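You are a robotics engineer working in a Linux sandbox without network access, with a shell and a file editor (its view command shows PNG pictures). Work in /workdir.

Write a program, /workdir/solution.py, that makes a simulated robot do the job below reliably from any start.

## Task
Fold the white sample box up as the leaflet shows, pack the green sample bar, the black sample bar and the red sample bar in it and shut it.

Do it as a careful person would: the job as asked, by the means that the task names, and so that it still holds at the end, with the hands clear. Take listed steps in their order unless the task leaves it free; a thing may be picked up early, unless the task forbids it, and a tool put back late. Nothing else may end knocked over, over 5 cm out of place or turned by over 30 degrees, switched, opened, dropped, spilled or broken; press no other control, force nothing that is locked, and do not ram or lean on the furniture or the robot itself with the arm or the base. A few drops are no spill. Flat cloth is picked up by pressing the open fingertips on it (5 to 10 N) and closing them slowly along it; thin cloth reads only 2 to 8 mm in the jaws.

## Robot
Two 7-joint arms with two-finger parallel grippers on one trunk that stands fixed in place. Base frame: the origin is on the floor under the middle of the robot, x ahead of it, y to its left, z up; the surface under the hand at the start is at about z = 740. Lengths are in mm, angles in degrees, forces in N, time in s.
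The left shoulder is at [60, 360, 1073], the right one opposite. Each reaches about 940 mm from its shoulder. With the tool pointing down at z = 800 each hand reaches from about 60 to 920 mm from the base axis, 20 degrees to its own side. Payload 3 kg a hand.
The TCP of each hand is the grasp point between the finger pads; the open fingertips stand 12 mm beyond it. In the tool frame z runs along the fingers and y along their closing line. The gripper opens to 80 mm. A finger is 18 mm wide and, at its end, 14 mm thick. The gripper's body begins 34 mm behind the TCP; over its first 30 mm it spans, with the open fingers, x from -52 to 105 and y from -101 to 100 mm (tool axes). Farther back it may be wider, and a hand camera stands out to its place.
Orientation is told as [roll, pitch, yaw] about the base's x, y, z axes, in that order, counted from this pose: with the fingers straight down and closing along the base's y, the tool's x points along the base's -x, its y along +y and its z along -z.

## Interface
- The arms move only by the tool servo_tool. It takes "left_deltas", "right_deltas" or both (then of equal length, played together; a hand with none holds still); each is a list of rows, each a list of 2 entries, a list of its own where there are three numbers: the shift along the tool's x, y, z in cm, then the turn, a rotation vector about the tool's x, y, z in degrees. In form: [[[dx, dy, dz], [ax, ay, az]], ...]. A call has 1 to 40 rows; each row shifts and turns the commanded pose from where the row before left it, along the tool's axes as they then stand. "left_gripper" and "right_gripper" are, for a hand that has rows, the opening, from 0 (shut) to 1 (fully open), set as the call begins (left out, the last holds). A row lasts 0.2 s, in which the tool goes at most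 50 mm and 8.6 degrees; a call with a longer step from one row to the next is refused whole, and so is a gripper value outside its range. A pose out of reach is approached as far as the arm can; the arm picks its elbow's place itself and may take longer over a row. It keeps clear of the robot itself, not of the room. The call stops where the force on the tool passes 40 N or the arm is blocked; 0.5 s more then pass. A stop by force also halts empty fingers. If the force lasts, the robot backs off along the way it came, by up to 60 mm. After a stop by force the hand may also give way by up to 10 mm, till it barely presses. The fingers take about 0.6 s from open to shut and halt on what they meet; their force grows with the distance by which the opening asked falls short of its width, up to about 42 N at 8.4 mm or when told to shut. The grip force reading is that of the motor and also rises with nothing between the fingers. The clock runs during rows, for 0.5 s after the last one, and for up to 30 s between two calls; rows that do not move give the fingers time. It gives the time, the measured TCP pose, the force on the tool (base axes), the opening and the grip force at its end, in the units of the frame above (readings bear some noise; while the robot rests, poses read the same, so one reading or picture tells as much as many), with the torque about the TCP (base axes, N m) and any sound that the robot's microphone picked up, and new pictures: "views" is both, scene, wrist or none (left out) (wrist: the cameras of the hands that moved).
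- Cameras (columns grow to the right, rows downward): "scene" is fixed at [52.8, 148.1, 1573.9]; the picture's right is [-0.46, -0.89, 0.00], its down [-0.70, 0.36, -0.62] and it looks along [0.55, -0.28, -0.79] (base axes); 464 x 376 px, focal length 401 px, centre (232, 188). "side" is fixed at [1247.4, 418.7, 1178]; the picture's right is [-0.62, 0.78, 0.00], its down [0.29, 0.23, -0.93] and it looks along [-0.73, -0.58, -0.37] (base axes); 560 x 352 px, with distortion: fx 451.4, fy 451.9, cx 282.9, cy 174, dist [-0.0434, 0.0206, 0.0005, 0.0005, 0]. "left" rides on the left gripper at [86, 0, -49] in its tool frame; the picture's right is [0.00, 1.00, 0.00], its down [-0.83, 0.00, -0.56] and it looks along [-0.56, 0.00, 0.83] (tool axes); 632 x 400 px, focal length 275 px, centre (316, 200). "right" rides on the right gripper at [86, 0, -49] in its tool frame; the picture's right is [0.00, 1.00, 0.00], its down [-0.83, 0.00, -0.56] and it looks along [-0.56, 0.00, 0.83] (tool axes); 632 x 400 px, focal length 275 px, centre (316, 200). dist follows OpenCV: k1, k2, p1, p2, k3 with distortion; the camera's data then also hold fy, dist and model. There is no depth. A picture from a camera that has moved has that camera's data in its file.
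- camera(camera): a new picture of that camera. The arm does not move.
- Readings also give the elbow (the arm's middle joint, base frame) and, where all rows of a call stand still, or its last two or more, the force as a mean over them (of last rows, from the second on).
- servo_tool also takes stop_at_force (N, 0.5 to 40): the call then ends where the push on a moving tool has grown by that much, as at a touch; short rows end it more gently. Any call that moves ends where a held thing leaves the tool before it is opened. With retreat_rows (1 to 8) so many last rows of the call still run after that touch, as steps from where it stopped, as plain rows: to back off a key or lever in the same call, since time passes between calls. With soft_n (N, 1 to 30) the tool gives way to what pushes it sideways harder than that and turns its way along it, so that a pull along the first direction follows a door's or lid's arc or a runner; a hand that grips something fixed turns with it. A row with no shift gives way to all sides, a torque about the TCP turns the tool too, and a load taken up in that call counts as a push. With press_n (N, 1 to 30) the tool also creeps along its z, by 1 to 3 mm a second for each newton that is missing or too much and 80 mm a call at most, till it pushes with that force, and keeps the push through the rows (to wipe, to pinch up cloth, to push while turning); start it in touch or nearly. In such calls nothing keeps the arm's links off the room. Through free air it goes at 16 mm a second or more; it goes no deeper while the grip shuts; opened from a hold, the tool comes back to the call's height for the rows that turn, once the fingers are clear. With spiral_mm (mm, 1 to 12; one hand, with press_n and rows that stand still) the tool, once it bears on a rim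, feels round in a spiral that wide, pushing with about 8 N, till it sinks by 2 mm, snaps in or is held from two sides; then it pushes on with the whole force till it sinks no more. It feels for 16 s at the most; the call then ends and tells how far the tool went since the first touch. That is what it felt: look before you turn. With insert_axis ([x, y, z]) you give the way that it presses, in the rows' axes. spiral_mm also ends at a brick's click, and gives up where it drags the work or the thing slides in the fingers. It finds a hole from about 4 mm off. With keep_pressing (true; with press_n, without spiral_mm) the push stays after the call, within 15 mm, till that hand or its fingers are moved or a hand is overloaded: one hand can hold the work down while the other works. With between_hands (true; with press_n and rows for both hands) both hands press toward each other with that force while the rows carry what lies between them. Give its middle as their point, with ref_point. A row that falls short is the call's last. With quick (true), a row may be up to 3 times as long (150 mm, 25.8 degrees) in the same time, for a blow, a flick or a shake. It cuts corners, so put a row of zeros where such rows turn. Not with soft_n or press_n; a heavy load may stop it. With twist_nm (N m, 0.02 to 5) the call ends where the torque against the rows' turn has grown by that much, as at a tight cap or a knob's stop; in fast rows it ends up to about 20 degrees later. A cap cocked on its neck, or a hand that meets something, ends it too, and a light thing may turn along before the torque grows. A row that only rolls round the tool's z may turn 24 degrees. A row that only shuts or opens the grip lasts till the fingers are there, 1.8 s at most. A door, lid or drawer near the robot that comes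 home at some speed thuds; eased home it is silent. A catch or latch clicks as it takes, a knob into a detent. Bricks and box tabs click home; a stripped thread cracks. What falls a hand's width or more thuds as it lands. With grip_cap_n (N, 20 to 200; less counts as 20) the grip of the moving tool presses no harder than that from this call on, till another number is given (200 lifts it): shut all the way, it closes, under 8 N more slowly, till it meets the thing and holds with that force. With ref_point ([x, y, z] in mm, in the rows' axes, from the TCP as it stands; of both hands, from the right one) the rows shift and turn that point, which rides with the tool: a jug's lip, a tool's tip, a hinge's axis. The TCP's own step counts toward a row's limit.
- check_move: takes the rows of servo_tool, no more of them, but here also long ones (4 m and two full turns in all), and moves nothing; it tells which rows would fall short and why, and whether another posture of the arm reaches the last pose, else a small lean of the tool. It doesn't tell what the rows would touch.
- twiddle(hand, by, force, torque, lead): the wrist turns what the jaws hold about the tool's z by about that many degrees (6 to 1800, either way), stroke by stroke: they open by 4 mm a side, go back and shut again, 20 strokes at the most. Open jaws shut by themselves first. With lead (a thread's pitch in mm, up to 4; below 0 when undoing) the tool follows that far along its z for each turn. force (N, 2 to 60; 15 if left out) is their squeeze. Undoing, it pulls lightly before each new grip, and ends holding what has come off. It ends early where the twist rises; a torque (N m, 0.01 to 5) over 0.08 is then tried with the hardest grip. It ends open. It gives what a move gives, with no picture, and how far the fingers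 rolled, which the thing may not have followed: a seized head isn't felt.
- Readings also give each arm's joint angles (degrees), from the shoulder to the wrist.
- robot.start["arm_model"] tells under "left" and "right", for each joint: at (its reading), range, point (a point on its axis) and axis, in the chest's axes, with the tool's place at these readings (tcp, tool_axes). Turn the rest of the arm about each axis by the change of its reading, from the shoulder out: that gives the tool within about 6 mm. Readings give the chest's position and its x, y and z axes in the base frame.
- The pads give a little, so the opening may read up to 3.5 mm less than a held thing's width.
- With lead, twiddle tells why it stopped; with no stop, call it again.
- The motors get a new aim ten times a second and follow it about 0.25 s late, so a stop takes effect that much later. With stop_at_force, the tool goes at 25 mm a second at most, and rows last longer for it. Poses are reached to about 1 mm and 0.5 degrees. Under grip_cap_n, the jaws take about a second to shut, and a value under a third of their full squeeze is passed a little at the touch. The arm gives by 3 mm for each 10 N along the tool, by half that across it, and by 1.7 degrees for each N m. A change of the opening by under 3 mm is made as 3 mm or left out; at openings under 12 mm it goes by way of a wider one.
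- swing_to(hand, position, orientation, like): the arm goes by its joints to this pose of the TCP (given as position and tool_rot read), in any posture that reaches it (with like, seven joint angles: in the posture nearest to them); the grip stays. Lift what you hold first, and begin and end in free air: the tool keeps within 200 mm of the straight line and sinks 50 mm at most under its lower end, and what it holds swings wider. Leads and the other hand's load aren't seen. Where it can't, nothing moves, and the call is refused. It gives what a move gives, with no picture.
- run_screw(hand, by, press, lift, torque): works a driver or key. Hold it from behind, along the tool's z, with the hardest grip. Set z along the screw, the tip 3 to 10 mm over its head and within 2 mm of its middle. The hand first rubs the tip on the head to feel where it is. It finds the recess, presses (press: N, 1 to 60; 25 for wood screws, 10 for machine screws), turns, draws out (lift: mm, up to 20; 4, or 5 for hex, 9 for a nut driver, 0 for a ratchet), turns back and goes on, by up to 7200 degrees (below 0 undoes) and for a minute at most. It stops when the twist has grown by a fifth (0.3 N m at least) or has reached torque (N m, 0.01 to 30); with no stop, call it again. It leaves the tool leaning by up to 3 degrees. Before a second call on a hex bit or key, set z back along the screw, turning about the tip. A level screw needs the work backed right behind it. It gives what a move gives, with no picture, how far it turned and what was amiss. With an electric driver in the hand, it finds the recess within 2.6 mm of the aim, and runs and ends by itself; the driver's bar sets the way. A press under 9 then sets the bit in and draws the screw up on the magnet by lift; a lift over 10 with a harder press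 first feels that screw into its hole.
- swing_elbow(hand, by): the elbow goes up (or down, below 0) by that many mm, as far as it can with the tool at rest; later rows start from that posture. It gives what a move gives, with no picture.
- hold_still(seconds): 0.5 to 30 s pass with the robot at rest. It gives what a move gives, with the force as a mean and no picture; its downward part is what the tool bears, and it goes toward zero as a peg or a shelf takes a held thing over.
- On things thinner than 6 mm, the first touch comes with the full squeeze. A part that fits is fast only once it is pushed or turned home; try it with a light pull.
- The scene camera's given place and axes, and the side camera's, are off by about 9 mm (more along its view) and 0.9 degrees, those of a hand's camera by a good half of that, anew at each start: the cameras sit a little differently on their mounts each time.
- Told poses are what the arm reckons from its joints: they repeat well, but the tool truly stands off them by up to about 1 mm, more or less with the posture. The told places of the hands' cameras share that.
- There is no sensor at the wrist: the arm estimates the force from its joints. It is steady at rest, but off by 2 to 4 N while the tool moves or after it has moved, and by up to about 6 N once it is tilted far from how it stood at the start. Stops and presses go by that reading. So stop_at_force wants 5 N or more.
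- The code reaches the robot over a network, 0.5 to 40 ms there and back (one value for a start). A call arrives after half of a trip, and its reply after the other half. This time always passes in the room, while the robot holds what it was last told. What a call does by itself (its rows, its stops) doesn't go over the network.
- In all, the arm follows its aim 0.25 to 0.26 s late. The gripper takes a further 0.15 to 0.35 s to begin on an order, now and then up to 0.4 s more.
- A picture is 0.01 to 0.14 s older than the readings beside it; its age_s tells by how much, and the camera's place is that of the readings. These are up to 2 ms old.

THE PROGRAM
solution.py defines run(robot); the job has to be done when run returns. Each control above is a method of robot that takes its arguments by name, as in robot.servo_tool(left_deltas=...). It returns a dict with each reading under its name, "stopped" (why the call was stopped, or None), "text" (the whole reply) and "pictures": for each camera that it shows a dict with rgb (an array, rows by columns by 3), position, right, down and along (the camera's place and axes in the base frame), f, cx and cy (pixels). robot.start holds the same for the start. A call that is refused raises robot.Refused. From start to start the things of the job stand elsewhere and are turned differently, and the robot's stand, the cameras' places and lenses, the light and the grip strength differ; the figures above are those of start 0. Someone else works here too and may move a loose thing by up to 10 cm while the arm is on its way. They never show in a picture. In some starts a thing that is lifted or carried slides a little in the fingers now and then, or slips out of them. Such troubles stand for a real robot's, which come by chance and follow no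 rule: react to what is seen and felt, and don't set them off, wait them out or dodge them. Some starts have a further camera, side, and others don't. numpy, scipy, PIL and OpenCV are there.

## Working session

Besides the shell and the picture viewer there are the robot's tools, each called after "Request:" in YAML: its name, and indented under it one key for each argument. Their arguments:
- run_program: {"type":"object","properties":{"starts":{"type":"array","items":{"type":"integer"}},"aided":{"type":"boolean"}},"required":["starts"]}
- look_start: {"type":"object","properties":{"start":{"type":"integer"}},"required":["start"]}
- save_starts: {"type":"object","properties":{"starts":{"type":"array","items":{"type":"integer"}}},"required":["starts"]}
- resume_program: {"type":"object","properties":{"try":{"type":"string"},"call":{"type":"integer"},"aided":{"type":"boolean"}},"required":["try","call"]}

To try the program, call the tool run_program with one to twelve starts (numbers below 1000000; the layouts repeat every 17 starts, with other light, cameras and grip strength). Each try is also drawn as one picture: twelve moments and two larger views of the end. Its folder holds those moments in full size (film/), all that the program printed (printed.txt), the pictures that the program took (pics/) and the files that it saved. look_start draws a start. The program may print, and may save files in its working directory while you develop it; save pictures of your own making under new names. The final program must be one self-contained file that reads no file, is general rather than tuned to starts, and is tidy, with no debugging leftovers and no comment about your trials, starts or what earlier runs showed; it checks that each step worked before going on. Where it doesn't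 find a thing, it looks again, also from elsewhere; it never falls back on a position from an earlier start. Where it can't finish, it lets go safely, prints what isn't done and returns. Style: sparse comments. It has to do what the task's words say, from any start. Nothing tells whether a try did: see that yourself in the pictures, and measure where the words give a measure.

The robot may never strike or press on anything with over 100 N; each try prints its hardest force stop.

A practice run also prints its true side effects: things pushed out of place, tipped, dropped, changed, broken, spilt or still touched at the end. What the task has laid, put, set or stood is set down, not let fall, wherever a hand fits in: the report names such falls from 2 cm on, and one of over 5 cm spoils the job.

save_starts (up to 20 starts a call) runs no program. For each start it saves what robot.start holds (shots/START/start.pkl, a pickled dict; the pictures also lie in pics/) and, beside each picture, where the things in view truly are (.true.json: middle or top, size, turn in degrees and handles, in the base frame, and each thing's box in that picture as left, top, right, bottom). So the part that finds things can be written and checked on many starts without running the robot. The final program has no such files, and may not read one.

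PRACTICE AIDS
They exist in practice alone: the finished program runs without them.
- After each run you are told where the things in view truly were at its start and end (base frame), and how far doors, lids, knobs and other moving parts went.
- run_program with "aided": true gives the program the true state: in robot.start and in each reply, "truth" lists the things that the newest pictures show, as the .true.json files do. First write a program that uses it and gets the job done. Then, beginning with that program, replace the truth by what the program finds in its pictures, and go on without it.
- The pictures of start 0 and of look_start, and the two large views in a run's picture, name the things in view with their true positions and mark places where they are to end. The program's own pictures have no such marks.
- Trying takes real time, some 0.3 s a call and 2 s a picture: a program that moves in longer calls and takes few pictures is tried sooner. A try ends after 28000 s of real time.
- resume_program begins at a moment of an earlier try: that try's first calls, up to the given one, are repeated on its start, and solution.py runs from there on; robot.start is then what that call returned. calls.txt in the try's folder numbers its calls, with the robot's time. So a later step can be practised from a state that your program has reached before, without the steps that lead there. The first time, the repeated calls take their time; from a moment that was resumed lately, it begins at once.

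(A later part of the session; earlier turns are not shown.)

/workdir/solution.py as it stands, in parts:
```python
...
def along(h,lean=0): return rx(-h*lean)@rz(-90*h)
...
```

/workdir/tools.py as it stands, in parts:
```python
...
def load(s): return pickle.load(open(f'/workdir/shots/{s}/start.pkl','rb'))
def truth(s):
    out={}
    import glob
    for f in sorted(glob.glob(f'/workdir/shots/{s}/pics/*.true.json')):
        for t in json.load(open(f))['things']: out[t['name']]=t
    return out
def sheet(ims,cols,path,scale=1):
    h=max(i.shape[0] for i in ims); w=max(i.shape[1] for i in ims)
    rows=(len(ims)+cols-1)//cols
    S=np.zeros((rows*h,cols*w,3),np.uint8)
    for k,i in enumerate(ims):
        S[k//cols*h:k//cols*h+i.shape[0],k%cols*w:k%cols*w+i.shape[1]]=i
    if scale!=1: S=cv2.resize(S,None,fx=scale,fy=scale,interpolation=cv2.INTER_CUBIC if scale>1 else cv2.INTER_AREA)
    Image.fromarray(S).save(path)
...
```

```bash
cd /workdir
cp solution.py dev37.py; python - <<'E'
from tools import *
ims=[load(s)['pictures']['scene']['rgb'] for s in range(17)]
ims=[cv2.resize(i,(320,240),interpolation=cv2.INTER_AREA) for i in ims]
sheet(ims,5,'v/a.png')
for s in range(17):
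    T=truth(s); st=load(s); b=T['white sample box']; l=T['sample box leaflet']
    print(s,b['centre'],b['yaw']-90,b.get('size'),l['centre'],l['yaw'],l.get('size'),[ (k,'d' if 'dist' in c else '',c['rgb'].shape[:2],round(c['f'])) for k,c in st['pictures'].items() if k in('left',)],st['left_position'],st['right_position'])
E
```

```text
0 [585.0, -111.0, 741.0] -9.0 [193.0, 153.0, 3.0] [538.0, -405.0, 873.0] -177.0 [420.0, 193.0, 265.0] [('left', '', (400, 632), 275)] [625.7, 154.9, 1055.3] [469.9, -303.5, 1053.8]
1 [611.0, -184.0, 741.0] -1.0 [193.0, 153.0, 3.0] [564.0, -428.0, 873.0] 173.0 [420.0, 193.0, 265.0] [('left', '', (400, 632), 275)] [598.0, 111.8, 971.9] [471.0, -369.4, 1003.1]
2 [540.0, -101.0, 741.0] -7.0 [193.0, 153.0, 3.0] [523.0, -491.0, 873.0] 172.0 [420.0, 193.0, 265.0] [('left', '', (400, 632), 275)] [478.0, 80.5, 993.6] [485.5, -378.8, 1048.6]
3 [585.0, -228.0, 741.0] -35.0 [193.0, 153.0, 3.0] [499.0, -542.0, 873.0] 178.0 [420.0, 193.0, 265.0] [('left', '', (400, 632), 275)] [508.3, 97.1, 1058.4] [454.2, -429.2, 977.1]
4 [609.0, -185.0, 741.0] 36.0 [193.0, 153.0, 3.0] [623.0, -567.0, 873.0] -176.0 [420.0, 193.0, 265.0] [('left', '', (400, 632), 275)] [523.5, 27.6, 1070.7] [421.8, -399.4, 1067.7]
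5 [585.0, -51.0, 741.0] 20.0 [193.0, 153.0, 3.0] [540.0, -414.0, 873.0] 173.0 [420.0, 193.0, 265.0] [('left', '', (400, 632), 275)] [629.8, 225.3, 1044.7] [547.1, -256.9, 1073.5]
6 [590.0, -40.0, 741.0] 35.0 [193.0, 153.0, 3.0] [572.0, -399.0, 873.0] -174.0 [420.0, 193.0, 265.0] [('left', '', (400, 632), 275)] [655.8, 229.4, 1004.6] [577.0, -247.5, 979.1]
7 [616.0, -84.0, 742.0] -13.0 [193.0, 153.0, 3.0] [622.0, -346.0, 873.0] -173.0 [420.0, 193.0, 265.0] [('left', '', (400, 632), 275)] [600.3, 224.6, 1062.5] [411.7, -257.5, 978.7]
8 [569.0, -18.0, 741.0] 9.0 [193.0, 153.0, 3.0] [564.0, -351.0, 873.0] -169.0 [420.0, 193.0, 265.0] [('left', '', (400, 632), 275)] [562.9, 153.4, 1010.1] [578.9, -302.4, 1081.0]
9 [578.0, -132.0, 741.0] 11.0 [193.0, 153.0, 3.0] [544.0, -394.0, 873.0] -172.0 [420.0, 193.0, 265.0] [('left', '', (400, 632), 275)] [493.9, 141.5, 1064.5] [596.2, -357.1, 985.0]
10 [576.0, -70.0, 741.0] 17.0 [193.0, 153.0, 3.0] [578.0, -411.0, 873.0] -164.0 [420.0, 193.0, 265.0] [('left', '', (400, 632), 275)] [562.8, 216.8, 976.6] [492.5, -244.8, 1040.3]
11 [624.0, -11.0, 741.0] -10.0 [193.0, 153.0, 3.0] [573.0, -371.0, 873.0] -170.0 [420.0, 193.0, 265.0] [('left', '', (400, 632), 275)] [658.8, 170.2, 984.6] [609.1, -269.8, 1040.7]
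12 [559.0, -104.0, 741.0] -1.0 [193.0, 153.0, 3.0] [519.0, -410.0, 873.0] 178.0 [420.0, 193.0, 265.0] [('left', '', (400, 632), 275)] [563.0, 125.1, 1045.3] [475.6, -337.0, 974.8]
13 [619.0, -136.0, 741.0] -27.0 [193.0, 153.0, 3.0] [573.0, -401.0, 873.0] 180.0 [420.0, 193.0, 265.0] [('left', '', (400, 632), 275)] [611.3, 156.2, 1068.2] [525.4, -267.9, 1018.2]
14 [582.0, -88.0, 741.0] 15.0 [193.0, 153.0, 3.0] [618.0, -511.0, 873.0] -177.0 [420.0, 193.0, 265.0] [('left', '', (400, 632), 275)] [586.5, 121.8, 1034.0] [526.0, -312.6, 1072.3]
15 [530.0, -104.0, 741.0] -35.0 [193.0, 153.0, 3.0] [639.0, -397.0, 873.0] 180.0 [420.0, 193.0, 265.0] [('left', '', (400, 632), 275)] [544.4, 111.3, 1024.2] [459.4, -273.9, 993.4]
16 [564.0, -153.0, 741.0] -16.0 [193.0, 153.0, 3.0] [617.0, -417.0, 873.0] 179.0 [420.0, 193.0, 265.0] [('left', '', (400, 632), 275)] [480.1, 67.0, 1021.0] [509.0, -265.3, 1056.6]
```

View /workdir/v/a.png

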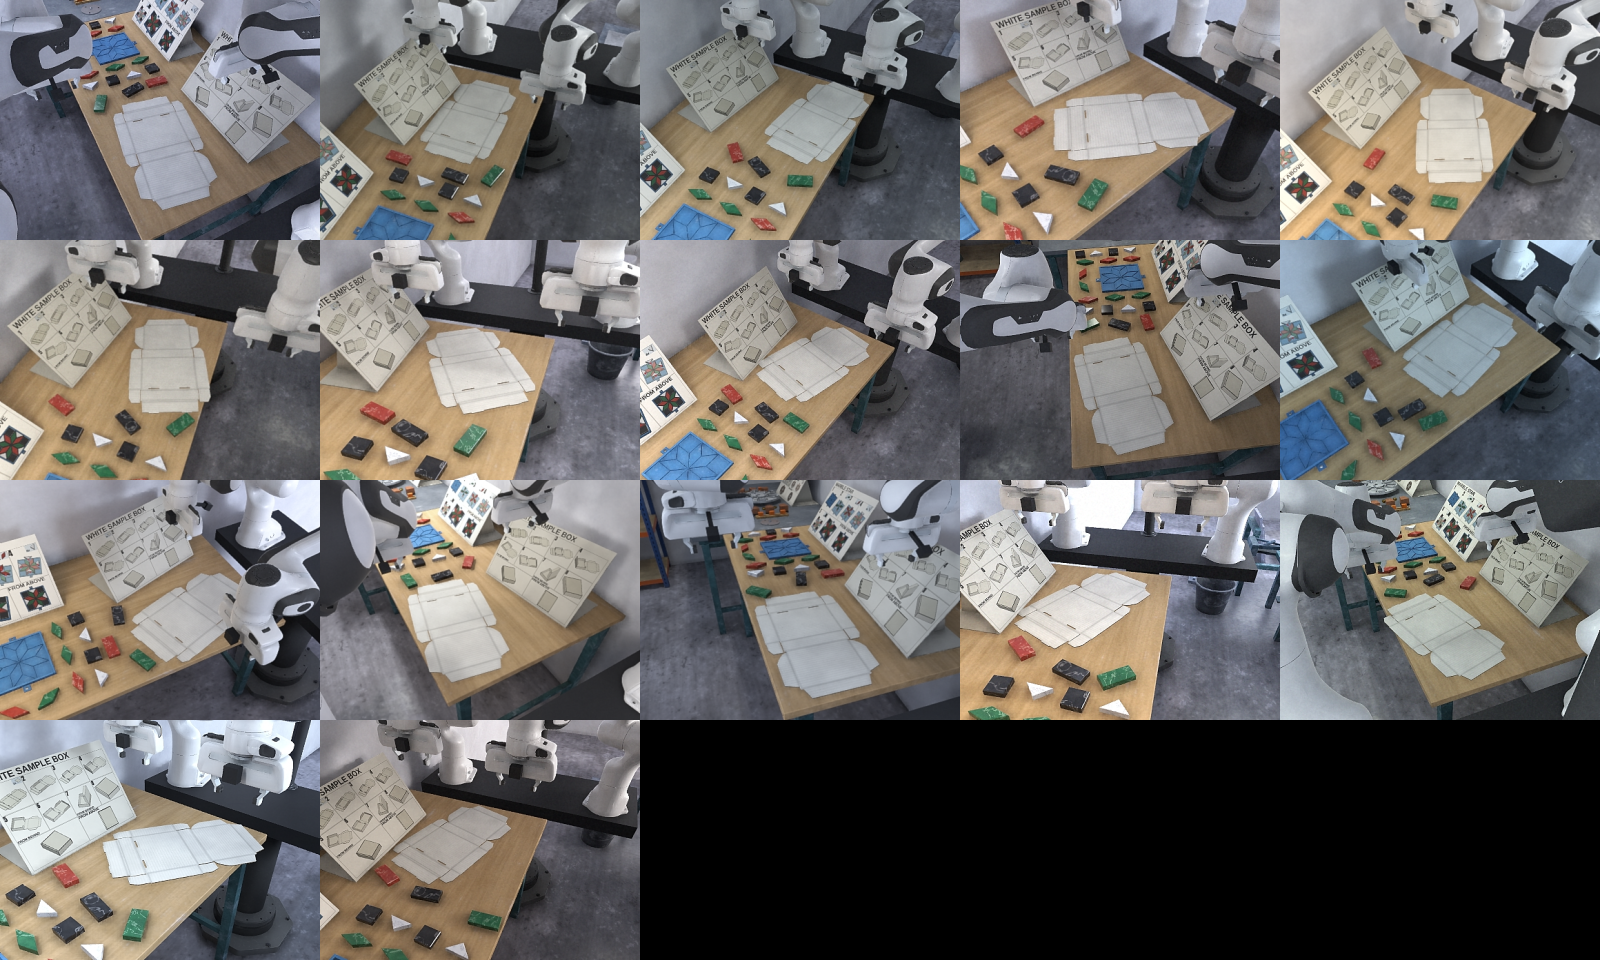

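```bash
cd /workdir && for r in 014 015 016 017 018 019 020; do echo "== $r"; sed -n '/^def run/,$p' runs/${r}_start0/solution.py | cut -c1-260 | head -16; done
```

```text
== 014
def run(robot):
    b=Bot(robot); b.frame()
    for i in range(2):
        drag(b,(500,-25),0); b.ang(); b.frame()
    side(b,1); b.state(rs=78); b.both({H[h]:[up(b,h),park(b,h)] for h in H}); b.ang(); b.frame()
    side(b,-1); b.state(ls=78); b.both({H[h]:[up(b,h),park(b,h)] for h in H}); b.ang(); b.frame()
    b.mark('b')
    ears(b)
    b.mark('c')
    front(b)
== 015
def run(robot):
    b=Bot(robot); b.resume(14,'d'); b.state(rs=80,ls=80,rfe=90,lfe=90,rbe=80,lbe=80)
    F=lambda *a,**k:FW(b,*a,**k); RH=rz(-42)@ry(-12)@along(-1,17)
    def step(u,z,lam,g):
        r=b.go(L,F(u,z,lam,g,'C'),g=g,still=3,stop_at_force=25); b.log(str((u,z,lam,g))); b.ang('side')
        if r['stopped']: raise SystemExit
    step(79,35,35,44)
    step(78.5,35,25,40)
    step(78.5,33,15,36)
    b.go(Rt,[b.P((-45,-15,40),RH),b.P((-80,-120,120),RH)]); b.log('off'); b.ang('side')
    step(78.5,31,5,33)
    step(78.5,27,0,28)
    step(78.5,20,0,22)
    step(78.5,15,0,16)
    step(78.5,13,0,10)
    step(78.5,13,0,6)
== 016
def run(robot):
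    b=Bot(robot); b.resume(14,'d'); b.state(rs=80,ls=80,rfe=90,lfe=90,rbe=80,lbe=80)
    F=lambda *a,**k:FW(b,*a,**k); RH=rz(-42)@ry(-12)@along(-1,17)
    def step(u,z,lam,g,gc=None,still=3,show=True):
        r=b.go(L,F(u,z,lam,g,'C'),g=gc or g,still=still,stop_at_force=25)
        if show: b.log(str((u,z,lam,g))+str(r['left_grip_force'])); b.ang('side')
        if r['stopped']: raise SystemExit
    step(79,35,35,44,show=0)
    b.go(Rt,[b.P((-50,-20,25),RH),b.P((-100,-120,110),RH)]); b.log('off'); b.ang('side')
    step(78.5,35,25,40,show=0)
    step(78.5,33,15,36,show=0)
    step(78.5,31,5,33,show=0)
    step(78.5,27,0,28,show=0)
    step(78.5,18,0,26)
    step(78.5,8,0,26)
    b.mark('e')
== 017
def run(robot):
    b=Bot(robot); b.resume(16,'f'); b.state(rs=88,ls=88,rfe=90,lfe=90,rbe=80,lbe=80,fw=90,wt=80,iw=100)
    F=lambda *a,**k:FW(b,*a,**k)
    b.go(L,F(73.5,80,0,0,'C'))
    def shot():
        p,R=look(b.o+b.B@vec(-15,50,105),b.B@vec(85,0,-95),b.B@vec(-1,0,0))
        b.go(L,(p,R),g=80,still=2); b.ang('left')
    b.go(L,b.P((73.5,0,120))); shot()
    b.go(L,[b.P((73.5,0,120)),b.P((73.5,0,55))],g=0)
    for z in (44,40,36,33):
        r=b.go(L,b.P((73.5,0,z)),v=3,still=3); b.log(); b.ang('side')
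    print(r['text'])
    b.go(L,b.P((73.5,0,120))); shot()
== 018
def run(robot):
    b=Bot(robot); b.resume(16,'f'); b.state(rs=88,ls=88,rfe=90,lfe=90,rbe=80,lbe=80,fw=90,wt=80,iw=100)
    F=lambda *a,**k:FW(b,*a,**k)
    keys=set()
    def step(u,z,lam,g,still=6):
        r=b.go(L,F(u,z,lam,0,'C'),g=g,v=3,still=still)
        b.log(str((u,z,lam,g))+str(r.get('left_grip_force'))+' w'+str(r.get('left_grip_width'))); print({k:str(r[k])[:80] for k in set(r)-keys if k not in ('pictures','truth','text')} if keys else ''); keys.update(r); b.ang('side')
    step(73.5,12,0,14)
    step(73.5,12,0,0)
    step(73.5,4,0,0)
    step(73.5,4,-6,0)
    step(73.5,0,-6,0)
    step(73.5,4,0,0)
    step(73.5,10,0,40)
    b.mark('g')
== 019
def run(robot):
    b=Bot(robot); b.resume(18,'g'); b.state(rs=88,ls=88,rfe=90,lfe=90,rbe=80,lbe=80,fw=90,wt=80,iw=100)
    F=lambda *a,**k:FW(b,*a,**k)
    keys=set()
    def step(u,z,lam,g,still=6,v=3):
        r=b.go(L,F(u,z,lam,0,'C'),g=g,v=v,still=still)
        b.log(str((u,z,lam,g))+str(r.get('left_grip_force'))+' w'+str(r.get('left_grip_width')))
        if keys and set(r)-keys: print(set(r)-keys)
        keys.update(r); b.ang('side')
    b.go(L,F(73.5,60,0,0,'C'))
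    b.go(L,F(62,56,0,0,'C'),g=0,still=3)
    step(62,42,0,0)
    step(62,35,0,0)
    step(62,60,0,0,0,20)
    b.go(L,F(73.5,60,0,0,'C'),g=30,still=2)
    step(73.5,10,0,30,0,20)
== 020
def run(robot):
    b=Bot(robot); b.resume(19,'g'); b.state(rs=88,ls=88,rfe=90,lfe=90,rbe=80,lbe=80,fw=90,wt=80,iw=100)
    F=lambda *a,**k:FW(b,*a,**k)
    b.go(L,F(73.5,18,0,0,'C')); b.go(L,F(73.5,18,0,0,'C'),g=5,still=4)
    b.o=vec(580,-27,740); b.B=np.eye(3)
    b.go(L,F(73.5,18,0,0,'C'),v=15); b.go(L,F(73.5,18,0,0,'C'),g=30,still=3); b.go(L,F(73.5,110,0,0,'C'))
    b.both({H[k]:park(b,k,u=-120) for k in H}); b.ang('side'); b.frame()
    b.mark('h')
    turn(b,'flap',165); b.state(lf=95); b.mark('i')
    turn(b,1,165); b.state(rlw=95)
    turn(b,-1,165); b.mark('j')
```

```bash
cd /workdir && for r in 014 016 018 019; do echo "== $r"; grep -v "^elbow" runs/${r}_start0/printed.txt | tail -26 | sed 's/ls=[0-9]* //; s/rs=[0-9]* //; s/[lr]be=[0-9]* //g; s/ e-\?[0-9]*//g' | cut -c1-125; done
```

```text
== 014
48ar L[149.4  18.4   4.8] F[-4  4 13] g0 R[-43.5 -75.6  30. ] F[ 5  1 -2] g8
      [507.0, -28.0, 742.0] 89.0 0 fw=-1 rs=76
59ar L[37.5 74.8 29.8] F[-3 -1  0] g6 R[-201.1  -19.4    3.8] F[-3 -3 22] g0
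      [507.0, -28.0, 742.0] 89.0 0 rfe=82 rs=76
70ar L[-202.2   20.3    4.3] F[-3  3 17] g0 R[ 38.  -74.9  29.6] F[-1  0  0] g6
      [507.0, -28.0, 742.0] 89.0 0 lfe=81 rfe=82 rs=76
MARK c call 74
77 hold L[196.2  15.2  89.6] F[-2  1 -1] g0 R[-44.  -12.2   5.6] F[-4 -3 22] g0
79 push L[176.1  18.2   1.5] F[16  2 -1] g0 R[-46.6 -11.9   5.3] F[-13  -5  25] g0
80 lift L[169.1  17.9  29.1] F[9 4 3] g0 R[-46.6 -11.8   5.3] F[-12  -5  24] g0
      [504.0, -27.0, 741.0] 90.0 0 fw=10 iw=9 lfe=81 rfe=82 wt=10
82 lift L[146.   17.2  54.3] F[ 4  5 -1] g0 R[-46.3 -11.8   5.3] F[-12  -5  24] g0
      [504.0, -27.0, 741.0] 90.0 0 fw=14 iw=14 lfe=81 rfe=82 wt=42
84 lift L[113.   16.5  69.8] F[4 4 1] g0 R[-45.9 -11.7   5.6] F[-11  -5  23] g0
      [504.0, -28.0, 741.0] 90.0 0 fw=33 iw=12 lfe=81 rfe=82 wt=60
86  L[116.4  15.2  67.8] F[2 1 1] g38 R[-45.8 -11.6   5.6] F[-10  -4  24] g0
      [505.0, -28.0, 741.0] 90.0 0 fw=43 iw=11 lfe=81 rfe=82 wt=69
88 (65, 70, 15) L[94.8 15.  61.8] F[4 3 2] g38 R[-45.6 -11.5   5.6] F[-10  -4  24] g0
      [505.0, -27.0, 741.0] 90.0 0 fw=60 iw=9 lfe=81 rfe=82 wt=70
90 (50, 66, 22) L[77.8 14.9 54.4] F[2 2 2] g38 R[-45.4 -11.4   5.6] F[-10  -4  23] g0
      [505.0, -27.0, 741.0] 90.0 0 fw=74 iw=9 lfe=91 rfe=90 wt=68
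92 (38, 59, 25) L[66.  15.  48.2] F[0 4 8] g38 R[-45.3 -11.6   5.5] F[-9 -4 23] g0
      [505.0, -27.0, 741.0] 90.0 0 fw=85 iw=9 lfe=106 rfe=106 wt=68
94 (31, 54, 25) L[58.7 15.  43.5] F[-1  1  7] g38 R[-45.2 -11.5   5.5] F[-8 -4 22] g0
      [505.0, -27.0, 741.0] 90.0 0 fw=93 iw=9 lfe=118 rfe=118 wt=69
MARK d call 95
== 016
97 off L[58.9 15.1 47.9] F[1 3 4] g44 R[-101.8 -118.9  110.4] F[-1 -3 -1] g0
      [504.0, -28.0, 741.0] 90.0 0 fw=90 iw=7 rfe=100 wt=60
103 (78.5, 18, 0, 26)4.1 L[63.3 14.7 18.8] F[-1  1  2] g24 R[-101.7 -119.   110.2] F[-1 -1 -1] g0
      [504.0, -28.0, 741.0] 90.0 0 fw=89 iw=54 rfe=90 wt=98
105 (78.5, 8, 0, 26)2.4 L[63.6 15.  10.5] F[0 2 6] g27 R[-101.8 -119.   110.2] F[-1 -1 -1] g0
      [506.0, -28.0, 741.0] 89.0 0 fw=89 iw=56 rfe=90 wt=98
MARK call 106
107 (78.5, 8, 0, 22)20.1 L[65.5 14.9  9.2] F[0 2 5] g20 R[-101.7 -119.   110.2] F[-1 -1 -1] g0
      [505.0, -27.0, 741.0] 89.0 0 fw=90 iw=80 rfe=90 wt=82
109 (78.5, 8, 6, 19)22.1 L[67.5 15.5  9.3] F[1 1 3] g14 R[-101.7 -119.   110.2] F[-2 -1 -1] g0
      [504.0, -27.0, 741.0] 89.0 0 fw=89 iw=97 rfe=90 wt=74
111 (78.5, 8, 12, 16)42.3 L[68.3 14.8  9.8] F[0 2 0] g13 R[-101.8 -119.   110.2] F[-2  0 -1] g0
      [504.0, -27.0, 749.0] 89.0 6 bw=-1 fw=89 iw=102 rfe=90 wt=72
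113 (78.5, 8, 0, 11)25.6 L[71.  14.7  9.1] F[0 3 5] g9 R[-101.8 -119.   110.2] F[-2  0 -1] g0
      [505.0, -27.0, 742.0] 89.0 0 fw=90 iw=108 rfe=90 wt=72
      [505.0, -27.0, 742.0] 89.0 0 fw=90 iw=108 rfe=90 wt=70
MARK f call 116
== 018
117 (73.5, 12, 0, 14)0.1 w13.7 L[70.9 15.3 10.9] F[ 0  0 -1] g14 R[-101.7 -119.   110.3] F[-2  0 -1] g0

      [505.0, -27.0, 742.0] 89.0 0 fw=90 iw=108 rfe=90 wt=70
119 (73.5, 12, 0, 0)41.9 w9.2 L[70.9 15.4 10.9] F[ 0  0 -2] g9 R[-101.7 -119.   110.3] F[-2  0 -1] g0
{}
      [505.0, -27.0, 742.0] 89.0 0 fw=90 iw=110 rfe=90 wt=70
121 (73.5, 4, 0, 0)41.9 w9.2 L[71.8 14.7 11.3] F[-4  4 13] g9 R[-102.  -118.9  110.4] F[-2 -1 -1] g0
{}
      [506.0, -28.0, 742.0] 89.0 0 fw=90 iw=109 rfe=90 wt=71
123 (73.5, 4, -6, 0)41.7 w9.9 L[72.8 14.7 11. ] F[ 0  2 14] g10 R[-101.8 -118.9  110.4] F[-1 -1  0] g0
{}
      [506.0, -28.0, 741.0] 89.0 0 fw=91 iw=104 rfe=90 wt=76
125 (73.5, 0, -6, 0)42.2 w9.9 L[73.  14.6 10.9] F[-1  3 20] g10 R[-102.  -118.9  110.4] F[-1 -1  0] g0
{}
      [506.0, -28.0, 741.0] 89.0 0 fw=91 iw=104 rfe=90 wt=77
127 (73.5, 4, 0, 0)42.2 w9.2 L[72.1 14.4 10.6] F[-3  3 12] g9 R[-102.  -118.9  110.4] F[-1 -1  0] g0
{}
      [506.0, -28.0, 742.0] 89.0 0 fw=90 iw=104 rfe=90 wt=76
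129 (73.5, 10, 0, 40)0.1 w40.3 L[71.3 15.3  9.2] F[-1  1  0] g40 R[-101.7 -119.   110.3] F[-1 -1  0] g0
{}
      [507.0, -28.0, 742.0] 89.0 0 fw=90 iw=103 rfe=90 wt=76
MARK g call 130
== 019
   ! 133 heard: click, click
133 (62, 42, 0, 0)30.2 w0.0 L[60.5 15.  45.8] F[-4  3  8] g0 R[-101.9 -118.9  110.3] F[-1 -1  0] g0
      [507.0, -28.0, 742.0] 89.0 0 fw=89 iw=98 rfe=90 wt=81
135 (62, 35, 0, 0)30.5 w0.0 L[61.5 14.7 44.4] F[-6  4 18] g0 R[-102.  -118.9  110.4] F[-1 -1  0] g0
      [507.0, -29.0, 743.0] 89.0 1 bw=-1 fw=89 iw=97 rfe=90 wt=82
137 (62, 60, 0, 0)30.4 w0.0 L[59.2 15.1 59.3] F[0 2 0] g0 R[-101.7 -119.   110.2] F[-1 -1  0] g0
      [507.0, -28.0, 742.0] 89.0 0 fw=89 iw=97 rfe=90 wt=82
140 (73.5, 10, 0, 30)0.1 w30.0 L[70.4 14.6 10. ] F[-1  0  0] g30 R[-101.8 -119.1  110.3] F[-1 -1  0] g0
      [507.0, -28.0, 742.0] 89.0 0 fw=89 iw=97 rfe=90 wt=82
142 (73.5, 10, 0, 0)41.9 w9.2 L[71.1 14.8  9.8] F[-1  0 -1] g9 R[-101.7 -119.   110.3] F[-1 -1  1] g0
      [505.0, -28.0, 742.0] 89.0 0 fw=90 iw=98 rfe=90 wt=83
144 (73.5, 8, -8, 0)42.0 w10.1 L[72.  15.3 11.2] F[2 2 7] g10 R[-101.7 -119.   110.3] F[-1 -1  1] g0
      [505.0, -28.0, 742.0] 89.0 1 fw=91 iw=97 rfe=90 wt=84
146 (73.5, 6, -15, 0)41.8 w12.6 L[71.2 14.1  8.9] F[1 1 6] g13 R[-101.7 -118.9  110.3] F[-1 -1  0] g0
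      [503.0, -29.0, 742.0] 89.0 0 fw=91 iw=96 rfe=90 wt=85
148 (73.5, 10, -15, 30)0.0 w29.4 L[71.9 15.2 10.4] F[1 1 3] g29 R[-101.7 -118.9  110.3] F[-1 -1  0] g0
      [502.0, -28.0, 741.0] 89.0 0 fw=89 iw=96 rfe=90 wt=84
150 (73.5, 10, 0, 30)0.1 w29.6 L[71.1 15.1  9.6] F[0 2 0] g30 R[-101.7 -119.   110.2] F[-1 -1  0] g0
      [502.0, -29.0, 742.0] 89.0 0 fw=89 iw=96 rfe=90 wt=84
152 (73.5, 10, 0, 0)41.7 w9.4 L[71.1 15.2  9.5] F[0 1 0] g9 R[-101.7 -119.   110.3] F[-1 -1  0] g0
      [505.0, -29.0, 742.0] 89.0 0 fw=90 iw=96 rfe=90 wt=84
154 (73.5, 6, -10, 0)42.1 w10.7 L[71.6 15.   8.9] F[0 1 7] g11 R[-101.7 -118.9  110.3] F[-1 -1  0] g0
      [504.0, -29.0, 741.0] 89.0 0 fw=91 iw=96 rfe=90 wt=85
156 (73.5, 10, -10, 30)0.0 w29.8 L[71.4 15.1  9.4] F[-1  0 -1] g30 R[-101.7 -119.   110.3] F[-1 -1  0] g0
      [504.0, -29.0, 742.0] 89.0 0 fw=89 iw=95 rfe=90 wt=84
MARK g call 157
```

```bash
cd /workdir && ls && wc -l *.py
```

```text
arm.py
dev37.py
dry.py
e.py
geo.py
last.sh
lib.py
pics
runs
s1.py
shots
solution.py
start0
t1.py
tools.py
v
   32 arm.py
  361 dev37.py
   41 dry.py
   19 e.py
   66 geo.py
  342 lib.py
   31 s1.py
  361 solution.py
   13 t1.py
   33 tools.py
 1299 total
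```

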